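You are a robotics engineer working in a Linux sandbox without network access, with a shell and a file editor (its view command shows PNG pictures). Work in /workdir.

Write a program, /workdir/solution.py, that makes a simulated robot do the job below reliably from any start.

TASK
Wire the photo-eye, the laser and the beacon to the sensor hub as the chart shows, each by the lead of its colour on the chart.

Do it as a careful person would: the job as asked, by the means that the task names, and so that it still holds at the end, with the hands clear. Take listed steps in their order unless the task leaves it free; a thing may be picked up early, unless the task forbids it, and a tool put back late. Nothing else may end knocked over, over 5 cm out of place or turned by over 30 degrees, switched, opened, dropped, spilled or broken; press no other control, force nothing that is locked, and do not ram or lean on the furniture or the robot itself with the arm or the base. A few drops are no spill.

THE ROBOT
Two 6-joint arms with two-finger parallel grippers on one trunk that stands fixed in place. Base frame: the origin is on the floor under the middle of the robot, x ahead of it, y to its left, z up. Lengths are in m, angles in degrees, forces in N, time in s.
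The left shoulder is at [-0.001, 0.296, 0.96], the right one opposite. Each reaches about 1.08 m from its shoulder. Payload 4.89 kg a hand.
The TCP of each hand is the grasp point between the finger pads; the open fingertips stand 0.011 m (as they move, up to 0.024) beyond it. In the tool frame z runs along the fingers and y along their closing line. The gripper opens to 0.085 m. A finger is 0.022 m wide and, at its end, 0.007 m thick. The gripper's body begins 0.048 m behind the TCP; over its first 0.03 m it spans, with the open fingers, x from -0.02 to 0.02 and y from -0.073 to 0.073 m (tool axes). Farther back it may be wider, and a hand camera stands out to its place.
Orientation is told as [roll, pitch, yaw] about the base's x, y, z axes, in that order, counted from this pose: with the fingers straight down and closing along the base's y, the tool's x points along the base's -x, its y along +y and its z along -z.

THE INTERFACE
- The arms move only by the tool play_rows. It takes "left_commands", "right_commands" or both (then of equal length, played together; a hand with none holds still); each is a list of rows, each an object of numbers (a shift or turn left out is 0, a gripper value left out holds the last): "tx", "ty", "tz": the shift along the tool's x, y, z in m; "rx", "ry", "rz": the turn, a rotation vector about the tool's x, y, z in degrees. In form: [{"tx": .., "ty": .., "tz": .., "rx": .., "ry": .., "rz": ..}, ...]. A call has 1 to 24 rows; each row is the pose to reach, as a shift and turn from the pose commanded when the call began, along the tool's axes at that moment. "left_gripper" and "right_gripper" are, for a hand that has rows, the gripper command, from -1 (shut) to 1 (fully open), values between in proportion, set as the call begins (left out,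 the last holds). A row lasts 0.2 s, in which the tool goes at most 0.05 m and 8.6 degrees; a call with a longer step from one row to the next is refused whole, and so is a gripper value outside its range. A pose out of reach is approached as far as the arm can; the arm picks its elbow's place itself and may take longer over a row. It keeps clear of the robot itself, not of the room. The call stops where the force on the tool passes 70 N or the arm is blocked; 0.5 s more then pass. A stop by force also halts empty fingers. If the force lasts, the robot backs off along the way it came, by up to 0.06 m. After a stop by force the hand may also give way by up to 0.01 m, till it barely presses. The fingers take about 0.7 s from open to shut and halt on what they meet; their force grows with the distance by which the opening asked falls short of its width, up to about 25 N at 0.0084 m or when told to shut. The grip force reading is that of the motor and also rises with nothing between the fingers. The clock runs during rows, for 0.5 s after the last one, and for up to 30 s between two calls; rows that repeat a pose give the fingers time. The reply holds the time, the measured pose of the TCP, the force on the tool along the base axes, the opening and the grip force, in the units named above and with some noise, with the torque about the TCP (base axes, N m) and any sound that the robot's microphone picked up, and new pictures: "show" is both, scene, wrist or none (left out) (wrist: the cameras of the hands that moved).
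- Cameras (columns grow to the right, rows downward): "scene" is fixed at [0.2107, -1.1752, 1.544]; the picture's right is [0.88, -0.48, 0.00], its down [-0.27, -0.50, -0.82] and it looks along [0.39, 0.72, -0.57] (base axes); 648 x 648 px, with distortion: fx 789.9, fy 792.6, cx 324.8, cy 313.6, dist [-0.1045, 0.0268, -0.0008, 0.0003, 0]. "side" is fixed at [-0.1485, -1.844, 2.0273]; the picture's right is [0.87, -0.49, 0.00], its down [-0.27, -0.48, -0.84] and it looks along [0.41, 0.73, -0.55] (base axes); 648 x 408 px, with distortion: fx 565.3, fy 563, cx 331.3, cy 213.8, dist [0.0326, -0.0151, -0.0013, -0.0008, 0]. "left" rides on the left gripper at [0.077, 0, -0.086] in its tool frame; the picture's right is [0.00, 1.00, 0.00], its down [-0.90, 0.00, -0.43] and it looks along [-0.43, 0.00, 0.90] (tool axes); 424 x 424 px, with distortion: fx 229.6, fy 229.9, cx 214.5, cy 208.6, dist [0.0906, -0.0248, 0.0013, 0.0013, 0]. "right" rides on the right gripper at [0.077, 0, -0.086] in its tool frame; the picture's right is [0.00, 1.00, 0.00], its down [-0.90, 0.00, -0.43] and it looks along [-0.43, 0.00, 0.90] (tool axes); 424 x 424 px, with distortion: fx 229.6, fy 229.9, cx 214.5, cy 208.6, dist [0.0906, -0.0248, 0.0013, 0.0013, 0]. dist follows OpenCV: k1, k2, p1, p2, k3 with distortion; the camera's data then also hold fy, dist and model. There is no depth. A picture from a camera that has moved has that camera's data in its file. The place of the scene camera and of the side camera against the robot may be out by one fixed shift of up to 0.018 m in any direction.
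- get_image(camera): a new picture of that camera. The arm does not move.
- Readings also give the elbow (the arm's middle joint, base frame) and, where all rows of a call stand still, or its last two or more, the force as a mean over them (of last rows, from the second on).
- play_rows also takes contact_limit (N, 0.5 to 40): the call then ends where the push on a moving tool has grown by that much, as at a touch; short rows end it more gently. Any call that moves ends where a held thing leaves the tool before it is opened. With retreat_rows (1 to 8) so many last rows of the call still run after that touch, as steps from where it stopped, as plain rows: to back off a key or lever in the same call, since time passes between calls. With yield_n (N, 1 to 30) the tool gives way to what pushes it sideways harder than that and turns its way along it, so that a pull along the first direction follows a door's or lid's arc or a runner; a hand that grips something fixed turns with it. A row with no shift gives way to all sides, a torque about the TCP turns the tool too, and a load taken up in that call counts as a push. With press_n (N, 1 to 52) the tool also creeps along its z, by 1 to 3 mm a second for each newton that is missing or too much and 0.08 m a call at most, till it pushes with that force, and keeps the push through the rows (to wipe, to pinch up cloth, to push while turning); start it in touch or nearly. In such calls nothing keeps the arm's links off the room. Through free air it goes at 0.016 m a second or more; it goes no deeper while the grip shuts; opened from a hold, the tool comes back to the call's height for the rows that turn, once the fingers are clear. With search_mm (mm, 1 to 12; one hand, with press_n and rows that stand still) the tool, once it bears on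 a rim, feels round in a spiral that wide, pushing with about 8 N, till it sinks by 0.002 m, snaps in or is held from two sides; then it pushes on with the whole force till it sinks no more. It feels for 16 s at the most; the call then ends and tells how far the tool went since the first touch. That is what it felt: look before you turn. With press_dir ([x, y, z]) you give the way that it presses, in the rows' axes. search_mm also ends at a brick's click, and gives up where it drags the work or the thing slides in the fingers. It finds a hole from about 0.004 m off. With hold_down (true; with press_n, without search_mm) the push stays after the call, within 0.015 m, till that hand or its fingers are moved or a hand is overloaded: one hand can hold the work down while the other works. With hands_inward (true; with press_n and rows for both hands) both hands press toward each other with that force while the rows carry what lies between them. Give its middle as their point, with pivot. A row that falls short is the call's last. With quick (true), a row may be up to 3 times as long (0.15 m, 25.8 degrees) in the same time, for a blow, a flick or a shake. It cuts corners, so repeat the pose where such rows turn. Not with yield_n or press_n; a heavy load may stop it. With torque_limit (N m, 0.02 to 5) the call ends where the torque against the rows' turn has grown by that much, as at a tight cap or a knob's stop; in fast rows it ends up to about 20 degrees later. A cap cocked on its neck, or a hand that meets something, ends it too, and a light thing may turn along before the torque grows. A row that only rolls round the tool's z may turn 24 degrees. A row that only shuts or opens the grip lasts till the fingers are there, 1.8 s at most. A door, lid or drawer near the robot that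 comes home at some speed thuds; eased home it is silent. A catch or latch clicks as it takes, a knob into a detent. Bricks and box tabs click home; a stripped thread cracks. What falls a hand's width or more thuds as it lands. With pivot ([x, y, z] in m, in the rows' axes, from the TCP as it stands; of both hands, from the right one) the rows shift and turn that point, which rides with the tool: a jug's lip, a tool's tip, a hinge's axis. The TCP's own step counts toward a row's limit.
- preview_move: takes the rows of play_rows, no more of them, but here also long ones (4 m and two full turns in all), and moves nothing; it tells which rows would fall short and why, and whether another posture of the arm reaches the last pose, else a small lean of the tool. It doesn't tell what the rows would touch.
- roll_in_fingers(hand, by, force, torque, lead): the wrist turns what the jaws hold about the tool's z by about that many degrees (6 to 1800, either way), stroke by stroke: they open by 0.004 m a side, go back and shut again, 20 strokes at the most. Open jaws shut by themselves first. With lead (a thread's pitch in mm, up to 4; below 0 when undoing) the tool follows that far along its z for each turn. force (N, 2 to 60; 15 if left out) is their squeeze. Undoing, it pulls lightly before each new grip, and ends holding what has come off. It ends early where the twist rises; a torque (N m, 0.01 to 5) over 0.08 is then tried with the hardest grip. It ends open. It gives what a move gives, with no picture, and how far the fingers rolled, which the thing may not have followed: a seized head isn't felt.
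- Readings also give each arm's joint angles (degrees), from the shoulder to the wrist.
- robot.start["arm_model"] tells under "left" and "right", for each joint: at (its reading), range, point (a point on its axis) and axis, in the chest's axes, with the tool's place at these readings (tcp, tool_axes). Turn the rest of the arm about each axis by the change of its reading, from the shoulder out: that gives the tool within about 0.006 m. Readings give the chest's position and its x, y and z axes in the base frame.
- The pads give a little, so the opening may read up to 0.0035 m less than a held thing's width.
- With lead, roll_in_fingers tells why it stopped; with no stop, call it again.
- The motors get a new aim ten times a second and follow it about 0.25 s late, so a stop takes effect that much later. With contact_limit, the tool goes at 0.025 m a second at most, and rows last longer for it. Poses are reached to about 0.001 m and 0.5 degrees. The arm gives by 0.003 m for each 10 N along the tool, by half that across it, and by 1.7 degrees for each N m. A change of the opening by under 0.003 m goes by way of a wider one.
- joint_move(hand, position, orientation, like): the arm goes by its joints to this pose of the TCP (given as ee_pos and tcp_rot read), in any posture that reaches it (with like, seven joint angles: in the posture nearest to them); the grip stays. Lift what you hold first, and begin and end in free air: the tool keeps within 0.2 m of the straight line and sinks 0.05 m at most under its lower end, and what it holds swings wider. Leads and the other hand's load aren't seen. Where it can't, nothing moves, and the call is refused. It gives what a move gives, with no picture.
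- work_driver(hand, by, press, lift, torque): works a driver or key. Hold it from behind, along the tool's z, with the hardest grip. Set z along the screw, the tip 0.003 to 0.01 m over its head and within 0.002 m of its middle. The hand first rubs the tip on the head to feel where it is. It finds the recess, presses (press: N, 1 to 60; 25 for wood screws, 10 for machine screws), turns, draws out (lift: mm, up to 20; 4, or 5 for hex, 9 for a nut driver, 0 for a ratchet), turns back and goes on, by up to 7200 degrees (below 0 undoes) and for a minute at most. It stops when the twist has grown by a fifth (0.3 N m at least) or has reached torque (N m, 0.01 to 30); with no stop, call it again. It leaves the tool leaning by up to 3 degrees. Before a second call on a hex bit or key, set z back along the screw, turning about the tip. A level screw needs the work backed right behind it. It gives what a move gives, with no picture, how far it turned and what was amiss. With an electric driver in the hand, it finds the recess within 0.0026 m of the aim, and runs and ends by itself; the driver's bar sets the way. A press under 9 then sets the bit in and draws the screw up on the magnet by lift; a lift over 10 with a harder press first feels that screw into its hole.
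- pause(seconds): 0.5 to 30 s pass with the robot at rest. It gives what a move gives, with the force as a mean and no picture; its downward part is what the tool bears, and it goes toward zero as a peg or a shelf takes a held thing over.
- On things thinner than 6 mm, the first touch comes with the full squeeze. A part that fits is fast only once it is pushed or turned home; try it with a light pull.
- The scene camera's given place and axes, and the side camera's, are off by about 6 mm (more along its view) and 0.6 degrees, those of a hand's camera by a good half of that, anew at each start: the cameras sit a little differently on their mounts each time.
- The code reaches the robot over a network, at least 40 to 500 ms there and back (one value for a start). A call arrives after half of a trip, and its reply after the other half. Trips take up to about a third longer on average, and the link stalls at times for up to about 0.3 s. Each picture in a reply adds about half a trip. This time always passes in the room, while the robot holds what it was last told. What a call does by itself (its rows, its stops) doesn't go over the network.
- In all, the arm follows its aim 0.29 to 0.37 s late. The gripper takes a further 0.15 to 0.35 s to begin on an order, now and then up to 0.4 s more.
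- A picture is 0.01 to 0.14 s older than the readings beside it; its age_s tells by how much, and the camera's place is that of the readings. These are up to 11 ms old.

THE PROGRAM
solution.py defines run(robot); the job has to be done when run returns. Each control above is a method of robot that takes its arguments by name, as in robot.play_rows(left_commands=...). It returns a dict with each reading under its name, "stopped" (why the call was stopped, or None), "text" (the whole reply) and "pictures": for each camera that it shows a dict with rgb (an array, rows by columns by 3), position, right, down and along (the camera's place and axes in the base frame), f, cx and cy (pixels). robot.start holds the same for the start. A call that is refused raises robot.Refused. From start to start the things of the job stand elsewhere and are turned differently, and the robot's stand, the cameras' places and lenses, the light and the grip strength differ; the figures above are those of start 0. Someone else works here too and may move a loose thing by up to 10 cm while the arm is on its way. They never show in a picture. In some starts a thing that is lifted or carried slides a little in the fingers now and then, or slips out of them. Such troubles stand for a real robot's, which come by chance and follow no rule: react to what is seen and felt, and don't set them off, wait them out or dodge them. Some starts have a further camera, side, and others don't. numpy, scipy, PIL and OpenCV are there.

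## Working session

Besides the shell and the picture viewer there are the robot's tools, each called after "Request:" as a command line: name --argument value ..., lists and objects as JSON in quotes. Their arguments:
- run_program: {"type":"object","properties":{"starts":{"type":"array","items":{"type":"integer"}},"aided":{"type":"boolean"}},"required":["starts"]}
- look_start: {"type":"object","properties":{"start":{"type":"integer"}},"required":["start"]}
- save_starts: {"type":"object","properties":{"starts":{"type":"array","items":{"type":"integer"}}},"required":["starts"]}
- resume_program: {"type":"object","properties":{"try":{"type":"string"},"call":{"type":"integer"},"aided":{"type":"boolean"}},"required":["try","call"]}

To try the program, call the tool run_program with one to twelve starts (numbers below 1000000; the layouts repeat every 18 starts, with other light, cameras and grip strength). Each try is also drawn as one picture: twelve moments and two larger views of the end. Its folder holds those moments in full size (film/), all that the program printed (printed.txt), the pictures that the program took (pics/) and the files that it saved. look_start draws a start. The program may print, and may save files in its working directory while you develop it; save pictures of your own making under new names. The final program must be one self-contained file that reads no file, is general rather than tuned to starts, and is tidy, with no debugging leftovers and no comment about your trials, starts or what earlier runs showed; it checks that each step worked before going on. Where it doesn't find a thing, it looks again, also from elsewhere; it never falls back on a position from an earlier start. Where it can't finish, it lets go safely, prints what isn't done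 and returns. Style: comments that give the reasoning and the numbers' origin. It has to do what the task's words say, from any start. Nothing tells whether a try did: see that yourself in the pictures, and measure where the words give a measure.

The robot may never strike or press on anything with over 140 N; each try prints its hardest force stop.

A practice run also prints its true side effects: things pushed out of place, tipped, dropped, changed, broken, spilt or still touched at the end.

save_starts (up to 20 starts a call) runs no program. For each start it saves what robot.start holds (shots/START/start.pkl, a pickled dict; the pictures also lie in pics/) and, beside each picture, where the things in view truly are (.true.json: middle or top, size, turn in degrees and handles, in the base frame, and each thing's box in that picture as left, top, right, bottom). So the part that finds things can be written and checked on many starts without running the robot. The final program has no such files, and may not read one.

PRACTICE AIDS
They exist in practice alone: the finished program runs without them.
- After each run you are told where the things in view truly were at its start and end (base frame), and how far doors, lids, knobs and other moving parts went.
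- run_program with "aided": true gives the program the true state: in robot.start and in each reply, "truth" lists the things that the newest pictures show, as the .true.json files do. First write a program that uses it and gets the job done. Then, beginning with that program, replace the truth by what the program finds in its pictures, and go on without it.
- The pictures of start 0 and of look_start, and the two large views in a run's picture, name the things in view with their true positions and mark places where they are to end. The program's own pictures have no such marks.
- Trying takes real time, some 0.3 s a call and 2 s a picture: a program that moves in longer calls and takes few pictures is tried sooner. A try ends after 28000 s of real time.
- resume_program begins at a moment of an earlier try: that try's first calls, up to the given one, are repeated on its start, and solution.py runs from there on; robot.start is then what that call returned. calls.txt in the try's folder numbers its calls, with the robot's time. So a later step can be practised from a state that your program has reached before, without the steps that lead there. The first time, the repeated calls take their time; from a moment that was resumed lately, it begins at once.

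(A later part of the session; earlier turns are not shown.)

View /workdir/view/a.png

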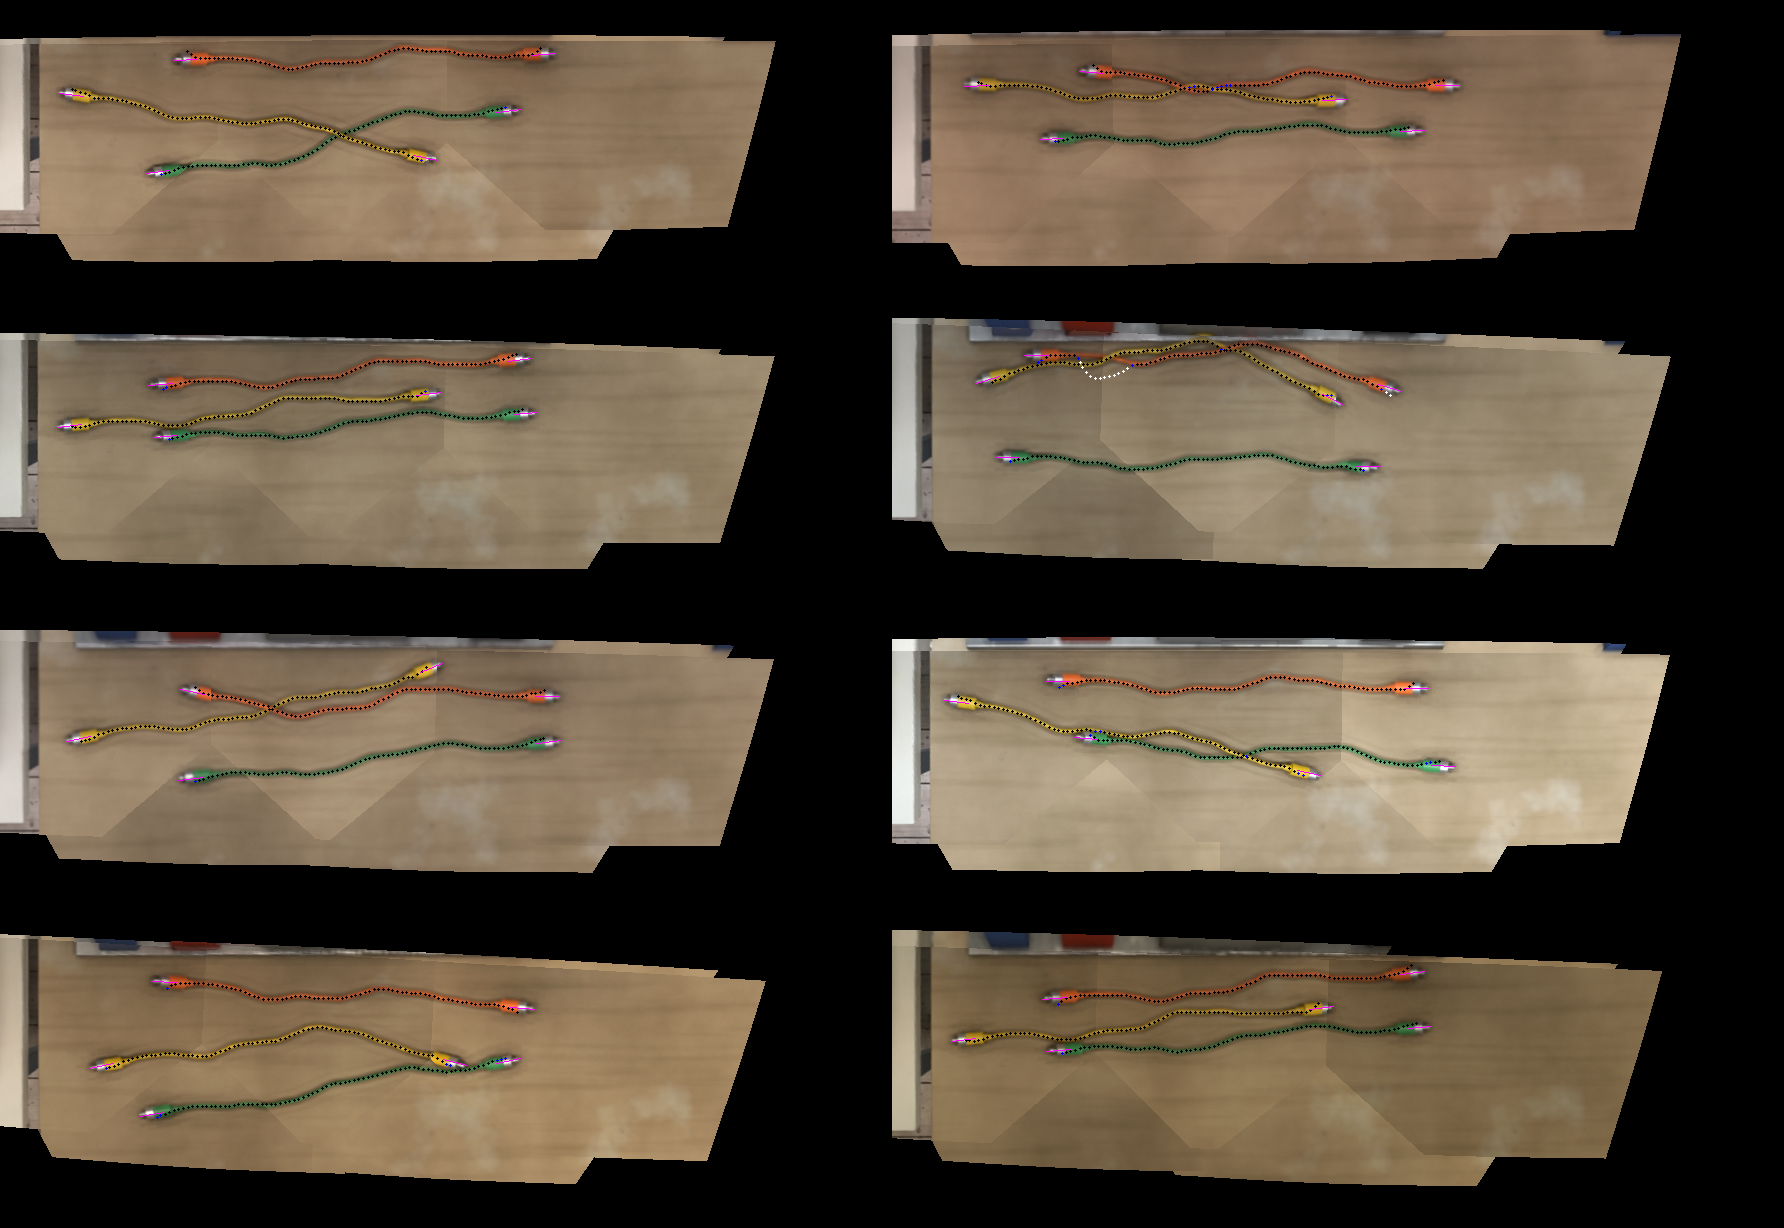

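```bash
cd /workdir && ls -la . src dev runs && cat src/p1_core.py
```

```text
.:
total 52
drwxr-xr-x  9 agent agent  4096 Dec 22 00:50 .
drwxr-xr-x 22 root  root   4096 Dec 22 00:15 ..
drwxr-xr-x  2 agent agent  4096 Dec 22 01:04 dev
drwxr-xr-x  2 agent agent  4096 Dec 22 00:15 pics
drwxr-xr-x 14 agent agent  4096 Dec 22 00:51 runs
drwxr-xr-x 38 agent agent  4096 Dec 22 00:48 shots
-rw-r--r--  1 agent agent 12330 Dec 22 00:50 solution.py
drwxr-xr-x  2 agent agent  4096 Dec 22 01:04 src
drwxr-xr-x  3 agent agent  4096 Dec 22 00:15 start0
drwxr-xr-x  2 agent agent  4096 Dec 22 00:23 view

dev:
total 96
drwxr-xr-x 2 agent agent 4096 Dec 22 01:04 .
drwxr-xr-x 9 agent agent 4096 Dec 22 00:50 ..
-rw-r--r-- 1 agent agent 1687 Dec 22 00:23 base.py
-rw-r--r-- 1 agent agent 2610 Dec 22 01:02 cal007.pkl
-rw-r--r-- 1 agent agent 1438 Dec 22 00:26 cam.py
-rw-r--r-- 1 agent agent 1000 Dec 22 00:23 e1.py
-rw-r--r-- 1 agent agent 1488 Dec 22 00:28 e2.py
-rw-r--r-- 1 agent agent 2374 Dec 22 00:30 e3.py
-rw-r--r-- 1 agent agent 1401 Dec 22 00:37 e4.py
-rw-r--r-- 1 agent agent  591 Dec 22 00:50 e5.py
-rw-r--r-- 1 agent agent  752 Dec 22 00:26 g1.py
-rw-r--r-- 1 agent agent 1029 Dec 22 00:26 g2.py
-rw-r--r-- 1 agent agent  527 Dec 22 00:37 g3.py
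-rw-r--r-- 1 agent agent  514 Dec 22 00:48 g4.py
-rw-r--r-- 1 agent agent  985 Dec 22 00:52 g5.py
-rw-r--r-- 1 agent agent  527 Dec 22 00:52 g6.py
-rw-r--r-- 1 agent agent  484 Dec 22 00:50 hook.py
-rw-r--r-- 1 agent agent 2278 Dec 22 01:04 lib.py
-rw-r--r-- 1 agent agent  771 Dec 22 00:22 mont.py
-rw-r--r-- 1 agent agent 1295 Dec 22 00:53 t1.py
-rw-r--r-- 1 agent agent  832 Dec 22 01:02 t2.py
-rw-r--r-- 1 agent agent  478 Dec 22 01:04 t3.py
-rw-r--r-- 1 agent agent  505 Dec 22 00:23 tr.py
-rw-r--r-- 1 agent agent  870 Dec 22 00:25 vw.py

runs:
total 56
drwxr-xr-x 14 agent agent 4096 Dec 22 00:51 .
drwxr-xr-x  9 agent agent 4096 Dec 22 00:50 ..
drwxr-xr-x  4 agent agent 4096 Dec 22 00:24 002_start0
drwxr-xr-x  4 agent agent 4096 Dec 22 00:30 003_start0
drwxr-xr-x  4 agent agent 4096 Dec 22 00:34 004_start0
drwxr-xr-x  4 agent agent 4096 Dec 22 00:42 005_start0
drwxr-xr-x  4 agent agent 4096 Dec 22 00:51 007_start0
drwxr-xr-x  4 agent agent 4096 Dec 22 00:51 007_start107
drwxr-xr-x  4 agent agent 4096 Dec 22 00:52 007_start115
drwxr-xr-x  4 agent agent 4096 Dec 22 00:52 007_start12
drwxr-xr-x  4 agent agent 4096 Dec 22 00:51 007_start16
drwxr-xr-x  4 agent agent 4096 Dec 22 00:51 007_start2
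drwxr-xr-x  4 agent agent 4096 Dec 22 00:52 007_start7
drwxr-xr-x  4 agent agent 4096 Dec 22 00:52 007_start9

src:
total 48
drwxr-xr-x 2 agent agent  4096 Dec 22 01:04 .
drwxr-xr-x 9 agent agent  4096 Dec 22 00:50 ..
-rw-r--r-- 1 agent agent  8420 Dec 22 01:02 p1_core.py
-rw-r--r-- 1 agent agent 13896 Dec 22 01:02 p2_coarse.py
-rw-r--r-- 1 agent agent  9432 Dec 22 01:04 p3_leads.py
import itertools

import cv2
import numpy as np
from scipy import ndimage
from scipy.optimize import least_squares
from scipy.sparse import coo_matrix
from scipy.sparse.csgraph import dijkstra
from scipy.spatial import cKDTree
from scipy.spatial.transform import Rotation

X, Y, Z = np.eye(3)

# The hand, from the robot's description.
FULL_OPENING = 0.085
CAMERA_ON_TOOL = np.array([0.077, 0.0, -0.086])
CAMERA_TILT = 25.5      # degrees between the fingers and the hand camera's axis
FINGER_TIP = 0.024      # how far the nearly shut fingers reach beyond the TCP
CLEAR_ROWS = 228        # the open fingers cover no row of a hand picture above this one


class GiveUp(Exception):
    """The job cannot be carried on; the text says why."""


def unit(v):
    return v / np.linalg.norm(v, axis=-1, keepdims=True)


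def turn(axis, degrees):
    return Rotation.from_rotvec(axis * degrees, degrees=True).as_matrix()


def tool_axes(yaw=0.0, pitch=0.0, roll=0.0):
    """The tool's axes as columns. At zero the fingers point down and the camera looks ahead."""
    return turn(Z, yaw) @ turn(Y, pitch) @ turn(X, roll) @ np.diag([-1.0, 1.0, -1.0])


class View:
    """A hand camera's picture, with the camera's place and axes (rows: right, down, along)."""

    def __init__(self, rgb, lens, dist, place, axes):
        self.rgb, self.lens, self.dist, self.place, self.axes = rgb, lens, dist, place, axes

    def remounted(self, error):
        """The same picture with the camera shifted (m) and turned (rad) along its own axes."""
        axes = Rotation.from_rotvec(error[3:]).as_matrix().T @ self.axes
        return View(self.rgb, self.lens, self.dist, self.place + error[:3] @ self.axes, axes)

    def project(self, points):
        """Pixels of points; those far outside the field of view get a pixel off the picture."""
        q = (points - self.place) @ self.axes.T
        depth = np.maximum(q[..., 2], 1e-6)
        x, y = np.clip(q[..., 0] / depth, -1.3, 1.3), np.clip(q[..., 1] / depth, -1.3, 1.3)
        k1, k2, p1, p2, k3 = self.dist
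        r = x * x + y * y
        gain = 1 + r * (k1 + r * (k2 + r * k3))
        u = x * gain + 2 * p1 * x * y + p2 * (r + 2 * x * x)
        v = y * gain + 2 * p2 * x * y + p1 * (r + 2 * y * y)
        return np.stack([u, v], -1) * np.diag(self.lens)[:2] + self.lens[:2, 2]

    def rays(self, pixels):
        flat = cv2.undistortPoints(np.reshape(pixels, (-1, 1, 2)).astype(float), self.lens, self.dist)
        return unit(np.c_[flat[:, 0], np.ones(len(flat))] @ self.axes)

    def sample(self, image, points, outside=0):
        """The image's values at a sheet of points."""
        pixels = self.project(points).astype(np.float32)
        return cv2.remap(image, pixels, None, cv2.INTER_LINEAR, borderValue=(outside,) * 4)


class Hand:
    """One arm. Its poses are told in a work frame, which at first is the base frame."""

    def __init__(self, robot, side):
        self.robot, self.side, self.reply = robot, side, robot.start
        self.origin, self.frame = np.zeros(3), np.eye(3)
        self.camera_error = np.zeros(6)

    def reading(self, name):
        return np.array(self.reply[f"{self.side}_{name}"])

    @property
    def place(self):
        return (self.reading("ee_pos") - self.origin) @ self.frame

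    @property
    def axes(self):
        roll, pitch, yaw = self.reading("tcp_rot")
        return self.frame.T @ tool_axes(yaw, pitch, roll)

    @property
    def opening(self):
        return float(self.reading("opening"))

    @property
    def yaw(self):
        closing = self.axes[:, 1]
        return np.degrees(np.arctan2(-closing[0], closing[1]))

    def move_frame(self, origin, yaw):
        self.origin, self.frame = self.origin + self.frame @ origin, self.frame @ turn(Z, yaw)

    def play(self, rows, opening=None, **options):
        """Plays rows of [shift, turn] in the tool's axes; tells whether they ran to their end."""
        names = ("tx", "ty", "tz", "rx", "ry", "rz")
        options[self.side + "_commands"] = [dict(zip(names, map(float, row))) for row in rows]
        if opening is not None:
            options[self.side + "_gripper"] = 2 * opening / FULL_OPENING - 1
        self.reply = self.robot.play_rows(**options)
        return not self.reply["stopped"]

    def move(self, *places, axes=None, step=0.04, rest=1, opening=None, **options):
        """Goes through the places, turning to axes on the last leg; tells whether it got there."""
        path = [(self.place, self.axes)]
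        for leg, place in enumerate(places, 1):
            start, start_axes = path[-1]
            spin = lean = np.zeros(3)
            if axes is not None and leg == len(places):
                # The wrist cannot pass a yaw of 180 degrees, so yaw goes by way of zero.
                spin = Z * (np.degrees(np.arctan2(-axes[0, 1], axes[1, 1])) - self.yaw)
                lean = Rotation.from_matrix((turn(spin, 1) @ start_axes).T @ axes).as_rotvec(True)
            # 7.5 degrees a row stays under the limit of 8.6.
            count = 1 + int(max(np.linalg.norm(place - start) / step,
                                np.hypot(spin[2], np.linalg.norm(lean)) / 7.5))
            for part in np.arange(1, count + 1) / count:
                path.append((start + part * (place - start),
                             turn(spin, part) @ start_axes @ turn(lean, part)))
        path += [path[-1]] * rest
        # A call takes 24 rows, and 20 of them turn the tool by well under half a turn.
        for first in range(0, len(path) - 1, 20):
            start, start_axes = path[first]
            rows = [np.r_[(place - start) @ start_axes,
                          Rotation.from_matrix(start_axes.T @ now).as_rotvec(True)]
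                    for place, now in path[first + 1:first + 21]]
            if not self.play(rows, opening, **options):
                return False
            opening = None
        return True

    def settle(self, place, axes):
        """Takes out the millimetre by which a move may miss its pose."""
        for _ in range(2):
            if np.linalg.norm(place - self.place) > 0.0007:
                self.move(place, axes=axes)

    def grip(self, opening):
        """Sets the fingers; they need up to 0.75 s to begin and 0.7 s for their whole way."""
        self.play(np.zeros((4, 6)), opening)

    def look(self):
        picture = self.robot.get_image(camera=self.side)["pictures"][self.side]
        lens = np.array([[picture["f"], 0, picture["cx"]],
                         [0, picture.get("fy", picture["f"]), picture["cy"]], [0, 0, 1]])
        axes = np.array([picture["right"], picture["down"], picture["along"]]) @ self.frame
        view = View(np.ascontiguousarray(picture["rgb"]), lens,
                    np.array(picture.get("dist", np.zeros(5)), float),
                    (np.array(picture["position"]) - self.origin) @ self.frame, axes)
        return view.remounted(self.camera_error)

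    def look_from(self, place, down, yaw=0.0):
        """A picture from this place, the camera's axis so many degrees under the horizon."""
        axes = tool_axes(yaw, down + CAMERA_TILT - 90)
        # Two rows of rest, since a picture is up to 0.14 s older than its readings.
        if not self.move(np.array(place) - axes @ CAMERA_ON_TOOL, axes=axes, rest=2,
                         opening=FULL_OPENING):
            raise GiveUp("the arm was stopped on its way to a viewpoint: " + self.reply["stopped"])
        return self.look()


def meet(places, rays):
    """The point nearest to all the rays, and by how much the worst one misses it."""
    across = np.eye(3) - rays[:, :, None] * rays[:, None, :]
    point = np.linalg.lstsq(across.sum(0), np.einsum("nij,nj->i", across, places), rcond=None)[0]
    return point, np.linalg.norm(np.einsum("nij,nj->ni", across, point - places), axis=1).max()


def sheet(corner, across, down, columns, rows, pitch):
    """A flat grid of points, as the pixels of a straightened picture."""
    return corner + pitch * (np.arange(columns)[None, :, None] * across
                             + np.arange(rows)[:, None, None] * down)


def blobs(mask, smallest):
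    """The masks of the connected patches that have at least so many pixels."""
    count, labels, stats, _ = cv2.connectedComponentsWithStats(mask.astype(np.uint8))
    return [labels == k for k in range(1, count) if stats[k, cv2.CC_STAT_AREA] >= smallest]
```

```bash
cd /workdir && cat src/p2_coarse.py
```

```text
# ---------------------------------------------------------------- colours

# log(red / green) and log(blue / green) of each paint, less those of the bare bench in the same
# picture. Telling colours against the bench takes out the cast of the light and of the camera.
PAINTS = {"yellow": (0.04, -0.93), "green": (-0.85, -0.27), "orange": (0.54, -0.31),
          "red": (0.92, -0.02), "blue": (-0.43, 0.65), "amber": (0.48, -1.0)}
LEADS = ("yellow", "green", "orange")


def log_colour(rgb):
    # The 4 grey levels keep the grain of dark pixels from counting as colour.
    r, g, b = np.moveaxis(np.log(np.asarray(rgb, np.float32) + 4), -1, 0)
    return np.stack([r - g, b - g, g], -1)


def bench_colour(view):
    """The median colour of the nearest part of the picture, which the bench fills."""
    return np.median(log_colour(view.rgb[20:190, 120:304]).reshape(-1, 3), 0)


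def paint_share(rgb, bench, paint):
    """For each pixel, the share of it (0 to 1) that this paint covers."""
    colour = log_colour(rgb) - bench
    ratio = (colour[..., 0] + 1j * colour[..., 1]) / complex(*PAINTS[paint])
    # The paints' hues lie 36 degrees or more apart; the black fingers are under a quarter as
    # bright as the bench.
    in_hue = np.clip((26 - abs(np.angle(ratio, deg=True))) / 10, 0, 1)
    lit = np.clip((colour[..., 2] + np.maximum(colour[..., 0], 0) + 1.4) / 0.3, 0, 1)
    return (np.clip(ratio.real, 0, 1) * in_hue * lit).astype(np.float32)


# ---------------------------------------------------------------- the rail and its sockets
# From here on the work frame has x = 0 on the devices' faces with the bench at x < 0, y to the
# left from the middle of the row of devices, and z = 0 on the bench.

DEVICES = {"photo-eye": "blue", "laser": "red", "beacon": "amber"}
SOCKET_HEIGHT = 0.046   # this and the sizes below are measured in straightened close-ups
SOCKET_RING = (0.0057, 0.0088)
SOCKET_HOLE = 0.0032


def spot_devices(views):
    """Rough places of the three devices: coloured patches that stand in one level row."""
    places = np.array([view.place for view in views])
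    found = {}
    for name, paint in DEVICES.items():
        rays = []
        for view in views:
            mask = paint_share(cv2.GaussianBlur(view.rgb, (0, 0), 1), bench_colour(view), paint) > 0.5
            # A patch's hull takes in the lettering; a lead, 7 pixels thick at most, is too thin.
            hulls = [cv2.convexHull(cv2.findNonZero(np.uint8(blob))) for blob in blobs(mask, 100)]
            sums = [cv2.moments(hull) for hull in hulls if min(cv2.minAreaRect(hull)[1]) > 11]
            rays.append([view.rays(np.array([m["m10"], m["m01"]]) / m["m00"])[0] for m in sums])
        hits = [meet(places, np.array(pair)) for pair in itertools.product(*rays)]
        found[name] = [point for point, miss in hits if miss < 0.012 and 0.45 < point[0] < 1.1]
    best, least = None, 0.07
    for row in itertools.product(*found.values()):
        # The beacon's dome is 0.055 m above the middle of what shows of a box.
        points = np.array(row) - [0 * Z, 0 * Z, 0.055 * Z]
        centred = points - points.mean(0)
        along = np.linalg.svd(centred[:, :2])[2][0]
        gaps = np.diff(np.sort(centred[:, :2] @ along))
        crooked = np.ptp(centred[:, :2] @ [-along[1], along[0]]) + np.ptp(centred[:, 2])
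        if crooked < least and abs(along[1]) > 0.85 and gaps.min() > 0.05 and 0.3 < gaps.sum() < 0.7:
            best, least = dict(zip(found, points)), crooked
    return best


def frame_roughly(hand, devices):
    """Sets the work frame by the devices' rough places; gives each device's y in it."""
    points = np.array(sorted(devices.values(), key=lambda point: point[1]))
    along, centre = unit(points[-1] - points[0]), (points[0] + points[-1]) / 2
    yaw = np.degrees(np.arctan2(-along[0], along[1]))
    # What shows of a box has its middle 0.025 m behind the face and 0.045 m over the bench.
    hand.move_frame(centre - turn(Z, yaw) @ [0.025, 0, 0.045], yaw)
    return {name: (point - centre) @ along for name, point in devices.items()}


def spot_rings(view):
    """Pixels of the sockets' middles: a light ring round a dark hole, on the straightened faces."""
    pitch, half = 0.0005, 22
    corner = np.array([0, 0.4, SOCKET_HEIGHT + 0.04])
    points = sheet(corner, -Y, -Z, 1600, 160, pitch)
    face = view.sample(view.rgb.min(2).astype(np.float32), points)
    radius = np.hypot(*np.mgrid[-half:half + 1, -half:half + 1]) * pitch
    ring = (radius > SOCKET_RING[0]) & (radius < SOCKET_RING[1])
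    # On the black beacon only the ring stands out, on the grey hub mostly the hole.
    score = np.max([cv2.matchTemplate(face, cv2.GaussianBlur(
        np.float32(ring - darkness * (radius < SOCKET_HOLE)), (0, 0), 1.3), cv2.TM_CCOEFF_NORMED)
        for darkness in (0.1, 0.8, 3.5)], axis=0)
    pixels = []
    for row, column in np.argwhere((score > 0.8) & (score == ndimage.maximum_filter(score, 31))):
        near = score[max(row - 1, 0):row + 2, max(column - 1, 0):column + 2]
        point = points[row + half, column + half]
        if near.shape == (3, 3) and np.linalg.norm(point - view.place) < 0.32:
            # The tops of parabolas through the peak give its place within a pixel.
            for axis, (a, b, c) in ((-Y, near[1]), (-Z, near[:, 1])):
                point = point + axis * pitch * (a - c) / (2 * min(a - 2 * b + c, -1e-6))
            pixels.append(view.project(point))
    return np.reshape(pixels, (-1, 2))


def fit_sockets(views):
    """Fits one level row of sockets, and the camera's mounting error, to the rings seen.

    Gives the row's [x, z, slant], each socket's y, and that error; None if it does not fit.
    The views differ in yaw and pitch, so that a wrong mounting cannot pass for a moved row.
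    """
    seen = [(k, pixel) for k, view in enumerate(views) for pixel in spot_rings(view)]
    if len(seen) < 10:
        return None
    owner = np.array([k for k, _ in seen])
    pixels = np.array([pixel for _, pixel in seen])
    places = np.array([views[k].place for k in owner])
    rays = np.array([views[k].rays(pixel)[0] for k, pixel in seen])

    def on_face(x, slant):
        normal = np.array([1, -slant, 0])
        return places + rays * ((x - places @ normal) / (rays @ normal))[:, None]

    def agreement(face):
        hits = on_face(*face)
        return np.exp(-((hits[:, None] - hits) ** 2).sum(-1) / 0.006 ** 2).sum()

    x, slant = max(itertools.product(np.arange(-0.036, 0.037, 0.002), np.arange(-0.1, 0.101, 0.01)),
                   key=agreement)
    hits = on_face(x, slant)
    level = np.flatnonzero(abs(hits[:, 2] - np.median(hits[:, 2])) < 0.008)
    order = level[np.argsort(hits[level, 1])]
    groups = np.split(order, np.flatnonzero(np.diff(hits[order, 1]) > 0.012) + 1)
    groups = [group for group in groups if len(group) > 1]
    if not groups:
        return None

    def misfit(values):
        (x, z, slant), error, ys = values[:3], values[3:9], values[9:]
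        fixed = [view.remounted(error) for view in views]
        misses = [fixed[owner[k]].project(np.array([x + slant * y, y, z])) - pixels[k]
                  for y, group in zip(ys, groups) for k in group]
        # A ring is found to about 0.25 pixels; the mounting is stated to 3 mm and 0.3 degrees.
        return np.r_[np.ravel(misses) / 0.25, error[:3] / 0.003, error[3:] / 0.006]

    start = np.r_[x, np.median(hits[:, 2]), slant, np.zeros(6), [hits[g, 1].mean() for g in groups]]
    fit = least_squares(misfit, start, loss="soft_l1", f_scale=2, x_scale=0.001)
    return (fit.x[:3], fit.x[9:], fit.x[3:9]) if np.median(abs(fit.fun)) < 2 else None


def letter_picture(ink):
    """A letter cut to its box and brought to one size and contrast, to be compared by a dot product."""
    rows, columns = np.nonzero(ink > 0.5)
    cut = np.pad(ink, 3)[rows.min() + 1:rows.max() + 6, columns.min() + 1:columns.max() + 6]
    cut = cv2.GaussianBlur(cv2.resize(np.float32(cut), (32, 32), interpolation=cv2.INTER_AREA), (0, 0), 1)
    return unit((cut - cut.mean()).ravel())


def hub_letter(views, y):
    """The letter printed 0.02 m above the hub's socket at y, in the view that faces it best."""
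    centre = np.array([0, y, SOCKET_HEIGHT + 0.0205])
    view = max(views, key=lambda view: unit(centre - view.place)[0])
    face = view.sample(view.rgb[..., 1], sheet(centre + [0, 0.013, 0.0105], -Y, -Z, 78, 63, 1 / 3000))
    paper, ink = np.percentile(face, (25, 96))
    return letter_picture((face - paper) / max(ink - paper, 1))


def find_sockets(hand):
    """Sets the work frame and the camera's mounting. Gives the devices' sockets by name, and the
    hub's as a list of (y, letter); a socket is told by its y."""
    base = hand.origin, hand.frame
    for x, y, down in ((0.42, -0.27, 28), (0.36, -0.27, 34), (0.36, -0.5, 28), (0.36, -0.05, 28),
                       (0.48, -0.27, 20), (0.40, -0.30, 24)):
        hand.origin, hand.frame = base
        devices = spot_devices([hand.look_from((x, y + side, 1.12), down) for side in (-0.08, 0.08)])
        if not devices:
            continue
        rough = frame_roughly(hand, devices)
        end = max(rough.values())
        views = [hand.look_from((x, along * end, z), down, yaw) for x, along, z, down, yaw in (
            (-0.19, 0.7, 0.14, 14, 0), (-0.16, 0.4, 0.20, 38, 30), (-0.19, 0.0, 0.14, 14, 0),
            (-0.14, -0.16, 0.21, 52, 0), (-0.16, 0.4, 0.20, 36, -35), (-0.16, -0.5, 0.20, 38, -30),
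            (-0.19, -0.65, 0.14, 14, 0))]
        # The second pass sees the rings at their true size, on the face that the first one found.
        for _ in range(2):
            fit = fit_sockets(views)
            if fit is None:
                break
            (x, z, slant), ys, error = fit
            origin, yaw = np.array([x, 0, z - SOCKET_HEIGHT]), -np.degrees(np.arctan(slant))
            hand.move_frame(origin, yaw)
            hand.camera_error = hand.camera_error + error
            views = [View(view.rgb, view.lens, view.dist, (view.place - origin) @ turn(Z, yaw),
                          view.axes @ turn(Z, yaw)).remounted(error) for view in views]
        else:
            own = {name: ys[np.argmin(abs(ys - y))] for name, y in rough.items()}
            hub = [(y, hub_letter(views, y)) for y in ys if y not in own.values()]
            if len(hub) > len(own) and all(abs(own[name] - rough[name]) < 0.035 for name in own):
                return own, hub
        hand.move(hand.place + [-0.08, 0, 0.15])
    raise GiveUp("the devices and their sockets were not found")


# ---------------------------------------------------------------- the chart

def chart_rows(view, bench, hub):
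    """What this view shows of the chart: {device: (the lead's colour, the hub socket's y)}.

    A row is a label in the device's colour, a bar in the lead's colour and a grey label whose
    last letter is compared with the letters on the hub.
    """
    # The chart leans back by about 25 degrees; straightened, a pixel is about 0.6 mm of it.
    down = turn(Y, 25) @ -Z
    page = view.sample(view.rgb, sheet(np.array([0.22, 0.36, 0.38]), -Y, down, 1200, 600, 0.0006))
    # White paper differs from the bench by these logs, as everything colourless does.
    paper = bench + [-0.14, 0.2, 0]
    rows = {}
    for colour in LEADS:
        mask = (paint_share(page, bench, colour) > 0.45).astype(np.uint8)
        for bar in blobs(cv2.morphologyEx(mask, cv2.MORPH_OPEN, np.ones((3, 25))), 900):
            ys, xs = np.nonzero(bar)
            length = np.ptp(xs)
            line = np.poly1d(np.polyfit(xs, ys, 1))
            if not 150 < length < 450 or np.std(ys - line(xs)) > 0.03 * length:
                continue

            def beside(first, last):
                """The strip along the bar's line between these parts of its length."""
                x, y = np.meshgrid(np.arange(first * length, last * length) + xs.min(),
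                                   np.arange(-0.1 * length, 0.1 * length))
                return cv2.remap(page, np.float32(x), np.float32(y + line(x)), cv2.INTER_LINEAR)

            label = log_colour(beside(-0.4, -0.06)).reshape(-1, 3)
            label = np.median(label[label[:, 2] <= np.median(label[:, 2])], 0) - paper
            device = "laser" if label[0] > 0.5 else "photo-eye" if label[1] > 0.27 else "beacon"
            text = beside(1.03, 1.57)[..., 1].astype(float)
            dark, light = np.percentile(text, (3, 70))
            ink = (light - text) / max(light - dark, 1)
            inked = np.flatnonzero((ink > 0.5).sum(0) > 1)
            # The words are parted by the widest gap; the letter is about as wide as the strip's half.
            gaps = np.diff(inked)
            if len(gaps) == 0 or inked[-1] > text.shape[1] - 3:
                continue
            first = inked[np.argmax(gaps) + 1]
            if not 0.3 < (inked[-1] - first) / text.shape[0] < 0.8:
                continue
            letter = letter_picture(ink[:, max(first - 2, 0):inked[-1] + 3])
            likeness = sorted(((letter @ picture, y) for y, picture in hub), reverse=True)
            if likeness[0][0] > 0.7 and likeness[0][0] > likeness[1][0] + 0.08:
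                rows[device] = colour, likeness[0][1]
    return rows


def read_chart(hand, hub):
    """The wiring that the chart asks for: {device: (the lead's colour, the hub socket's y)}."""
    bench = bench_colour(hand.look_from((-0.2, 0, 0.3), 60))
    rows = {}
    for x, y, z in ((-0.17, 0, 0.31), (-0.15, -0.06, 0.27), (-0.2, 0.1, 0.31), (-0.2, -0.12, 0.31),
                    (-0.26, 0, 0.34)):
        rows.update(chart_rows(hand.look_from((x, y, z), 2), bench, hub))
        if all(len(set(column)) == len(DEVICES) for column in list(zip(*rows.values())) or [()]):
            return {device: rows[device] for device in DEVICES}
    raise GiveUp("the chart could not be read")
```

```bash
cd /workdir && cat src/p3_leads.py
```

```text
# ---------------------------------------------------------------- the leads
# A plug is told by the middle of its coloured body, where the fingers take it. Along its axis
# from there lie the boot's end, the body, the metal collar's front and the pin's tip.

BOOT_END, BODY_HALF, COLLAR_END, PIN_END = -0.021, 0.0115, 0.0225, 0.0315
PLUG_RADIUS, BOOT_RADIUS, CABLE_RADIUS = 0.0075, 0.004, 0.0026
LEAD_LENGTH = 0.465     # of its coloured part, from collar to collar

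# The map of the bench: cells of 2 mm, in layers of 3 mm up to above the devices' tops.
CELL = 0.002
MAP = sheet(np.array([-0.36, -0.76, 0]), Y, X, 570, 192, CELL)
LAYERS = np.arange(0.003, 0.1, 0.003)


def direction(yaw, rise=0.0):
    return turn(Z, yaw) @ turn(Y, -rise) @ X


class Plug:
    """A plug's place, the yaw and rise of its pin in degrees, and how well pictures bear it out."""

    def __init__(self, place, yaw, rise=0.0, match=0.0):
        self.place, self.yaw, self.rise, self.match = place, (yaw + 180) % 360 - 180, rise, match
        self.axis = direction(yaw, rise)

    def balls(self):
        """Rows of [x, y, z, radius] that fill the plug."""
        return np.array([np.r_[self.place + along * self.axis, radius] for along, radius in (
            (-0.016, BOOT_RADIUS), (-0.007, PLUG_RADIUS), (0, PLUG_RADIUS), (0.008, PLUG_RADIUS),
            (0.016, PLUG_RADIUS), (0.028, CABLE_RADIUS))])


def paint_seen(eye, rays, place, axis):
    """For each ray from the eye, how much of it (0 to 1) ends on a plug's coloured part."""
    offset = eye - place
    across, offset_across = rays - np.outer(rays @ axis, axis), offset - (offset @ axis) * axis
    steep = np.maximum((across ** 2).sum(1), 1e-4)
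    reach = -(across @ offset_across) / steep
    miss = np.linalg.norm(offset_across + reach[:, None] * across, axis=1)
    # Edges are soft over about two pixels, as the lens makes them.
    soft = 0.0025 * np.linalg.norm(offset)

    def inside(margin):
        return 0.5 + 0.5 * np.tanh(margin / (2 * soft))

    def rod(radius, rear, front):
        """A round rod that is hidden from its front end on, where a thicker part begins."""
        depth = np.sqrt(np.maximum(radius ** 2 - miss ** 2, 1e-8) / steep)
        enter, leave = (offset @ axis + (reach + side * depth) * (rays @ axis) for side in (-1, 1))
        return (inside(radius - miss) * inside((np.maximum(enter, leave) - rear) * np.sqrt(steep))
                * inside((front - enter) * np.sqrt(steep)))

    return np.max([rod(PLUG_RADIUS, -BODY_HALF, BODY_HALF), rod(BOOT_RADIUS, BOOT_END, 0),
                   rod(CABLE_RADIUS, BOOT_END - 0.02, 0)], axis=0)


def plug_misfit(views, shares, guess):
    """A function of a plug's place and axis: its painted outline less the paint near the guess."""
    patches = []
    for view, share in zip(views, shares):
        rear, front = view.project(guess.place + np.outer([BOOT_END, BODY_HALF], guess.axis))
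        width = int(2 * view.lens[0, 0] * 0.015 / np.linalg.norm(guess.place - view.place))
        near = cv2.line(np.zeros(share.shape, np.uint8), np.int32(rear), np.int32(front), 1, width)
        rows, columns = np.nonzero(near & np.isfinite(share))
        if len(rows) > 0.7 * width ** 2 + 0.7 * width * np.linalg.norm(front - rear):
            # Gloss and shade leave as little as 0.75 of the paint's share on a plug.
            patches.append((view.place, view.rays(np.c_[columns, rows]),
                            np.minimum(share[rows, columns] / 0.75, 1)))
    return lambda place, axis: [(paint_seen(eye, rays, place, axis), seen) for eye, rays, seen in patches]


def overlap(pairs):
    """How well outlines and paint agree: their common part over their union."""
    return (sum(np.minimum(*pair).sum() for pair in pairs)
            / max(sum(np.maximum(*pair).sum() for pair in pairs), 1))


def fit_plug(views, shares, guess):
    """The plug near the guess whose outline best matches the paint in the views."""
    for _ in range(2):
        compare = plug_misfit(views, shares, guess)

        def misfit(values):
            place, (yaw, rise) = values[:3] / 1000, values[3:]
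            pairs = compare(place, direction(yaw, rise))
            # Where the views leave it open, the plug is level and as high as was guessed.
            return np.concatenate([model - seen for model, seen in pairs]
                                  + [[rise / 15, (place[2] - guess.place[2]) / 0.005]])

        values = least_squares(misfit, np.r_[guess.place * 1000, guess.yaw, guess.rise],
                               x_scale=[1, 1, 1, 4, 4], xtol=1e-4, max_nfev=25).x
        place, (yaw, rise) = values[:3] / 1000, values[3:]
        guess = Plug(place, yaw, rise, overlap(compare(place, direction(yaw, rise))))
    return guess


class Lead:
    """A lead's middle line, from left to right, and the plug at each end (None if not seen)."""

    def __init__(self, line, plugs):
        self.line, self.plugs = line, plugs
        self.arc = np.r_[0, np.cumsum(np.linalg.norm(np.diff(line, axis=0), axis=1))]
        self.whole = all(plugs) and abs(self.arc[-1] - LEAD_LENGTH) < 0.05

    def balls(self):
        return np.vstack([np.c_[self.line, np.full(len(self.line), CABLE_RADIUS)]]
                         + [plug.balls() for plug in self.plugs if plug])


def paint_volumes(views, shares):
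    """For each layer and cell of the map and each lead, how well all views show its paint there."""
    volume = np.zeros((len(LAYERS), *MAP.shape[:2], len(LEADS)), np.float32)
    stacks = [np.stack(per_view, -1) for per_view in zip(*shares.values())]
    for k, height in enumerate(LAYERS):
        seen = np.array([view.sample(stack, MAP + height * Z, np.nan)
                         for view, stack in zip(views, stacks)])
        count = np.isfinite(seen).sum(0)
        # A geometric mean over a floor: one view without the paint weakens a cell, as it may
        # be hidden there, and does not rule it out. One view alone tells no height.
        mean = np.exp(np.nansum(np.log(seen + 0.06), 0) / np.maximum(count, 1)) - 0.06
        volume[k] = mean * (count > (0 if height < 0.008 else 1))
    return dict(zip(LEADS, np.moveaxis(volume, -1, 0)))


def longest_streak(score):
    """The cells of the longest line that the score bears out, bridging gaps at crossings."""
    index = np.arange(score.size).reshape(score.shape)
    first, second, step = (np.concatenate(parts) for parts in zip(*[
        (a.ravel(), b.ravel(), np.full(a.size, length)) for a, b, length in (
            (index[:, :-1], index[:, 1:], 1), (index[:-1], index[1:], 1),
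            (index[:-1, :-1], index[1:, 1:], 2 ** 0.5), (index[:-1, 1:], index[1:, :-1], 2 ** 0.5))]))
    # A cell costs about 3 on a cable and 40 on the bare bench, and is worth 15.
    cost = 1 / (0.025 + score.ravel() ** 2)
    graph = coo_matrix((step * (cost[first] + cost[second]) / 2, (first, second)), (score.size,) * 2)
    # Begin on the largest patch; the farthest point from there is one end, and from that the other.
    end = np.argmax(score * max(blobs(score > 0.25, 1), key=np.sum))
    for _ in range(2):
        start = end
        spent, before = dijkstra(graph, False, start, return_predecessors=True, limit=4000)
        reached = np.flatnonzero(before >= 0)
        steps = np.hypot(*np.subtract(np.unravel_index(reached, score.shape),
                                      np.unravel_index(before[reached], score.shape)))
        length = dijkstra(coo_matrix((steps, (before[reached], reached)), graph.shape), True, start)
        end = reached[np.argmax(15 * length[reached] - spent[reached])]
    path = [end]
    while path[-1] != start:
        path.append(before[path[-1]])
    return np.unravel_index(path, score.shape)


def trace_lead(views, shares, volume):
    """The lead whose paint the volume holds, or None if too little of it shows."""
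    # Smoothing makes a cable's middle the best; of two heights that fit alike the lower is right.
    smooth = ndimage.gaussian_filter(volume, (0.7, 0.7, 0.7), mode="nearest")
    smooth *= np.float32(1 - 2 * LAYERS)[:, None, None]
    score = smooth.max(0)
    if (score > 0.25).sum() < 40:
        return None
    cells = longest_streak(score)
    if len(cells[0]) < 25:
        return None
    line = MAP[cells] + np.outer(ndimage.median_filter(LAYERS[smooth.argmax(0)[cells]], 11), Z)
    line = ndimage.gaussian_filter1d(line if line[0, 1] > line[-1, 1] else line[::-1], 2, 0, mode="nearest")
    plugs = []
    for part in (line, line[::-1]):
        # The line ends at the collar: 6 cells on is the body's middle, 18 cells on the cable.
        axis = part[5] - part[18]
        plug = fit_plug(views, shares, Plug(part[6] * [1, 1, 0] + max(part[6, 2], PLUG_RADIUS) * Z,
                                            np.degrees(np.arctan2(axis[1], axis[0]))))
        plugs.append(plug if plug.match > 0.62 else None)
    return Lead(line, plugs)


def open_hand_shares(view, colour):
    """A lead's paint in a picture taken with the hand open; not a number where fingers may be."""
    share = paint_share(view.rgb, bench_colour(view), colour)
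    share[CLEAR_ROWS:] = np.nan
    return share


def trace_leads(views):
    shares = {colour: [open_hand_shares(view, colour) for view in views] for colour in LEADS}
    volumes = paint_volumes(views, shares)
    return {colour: trace_lead(views, shares[colour], volumes[colour]) for colour in LEADS}
```

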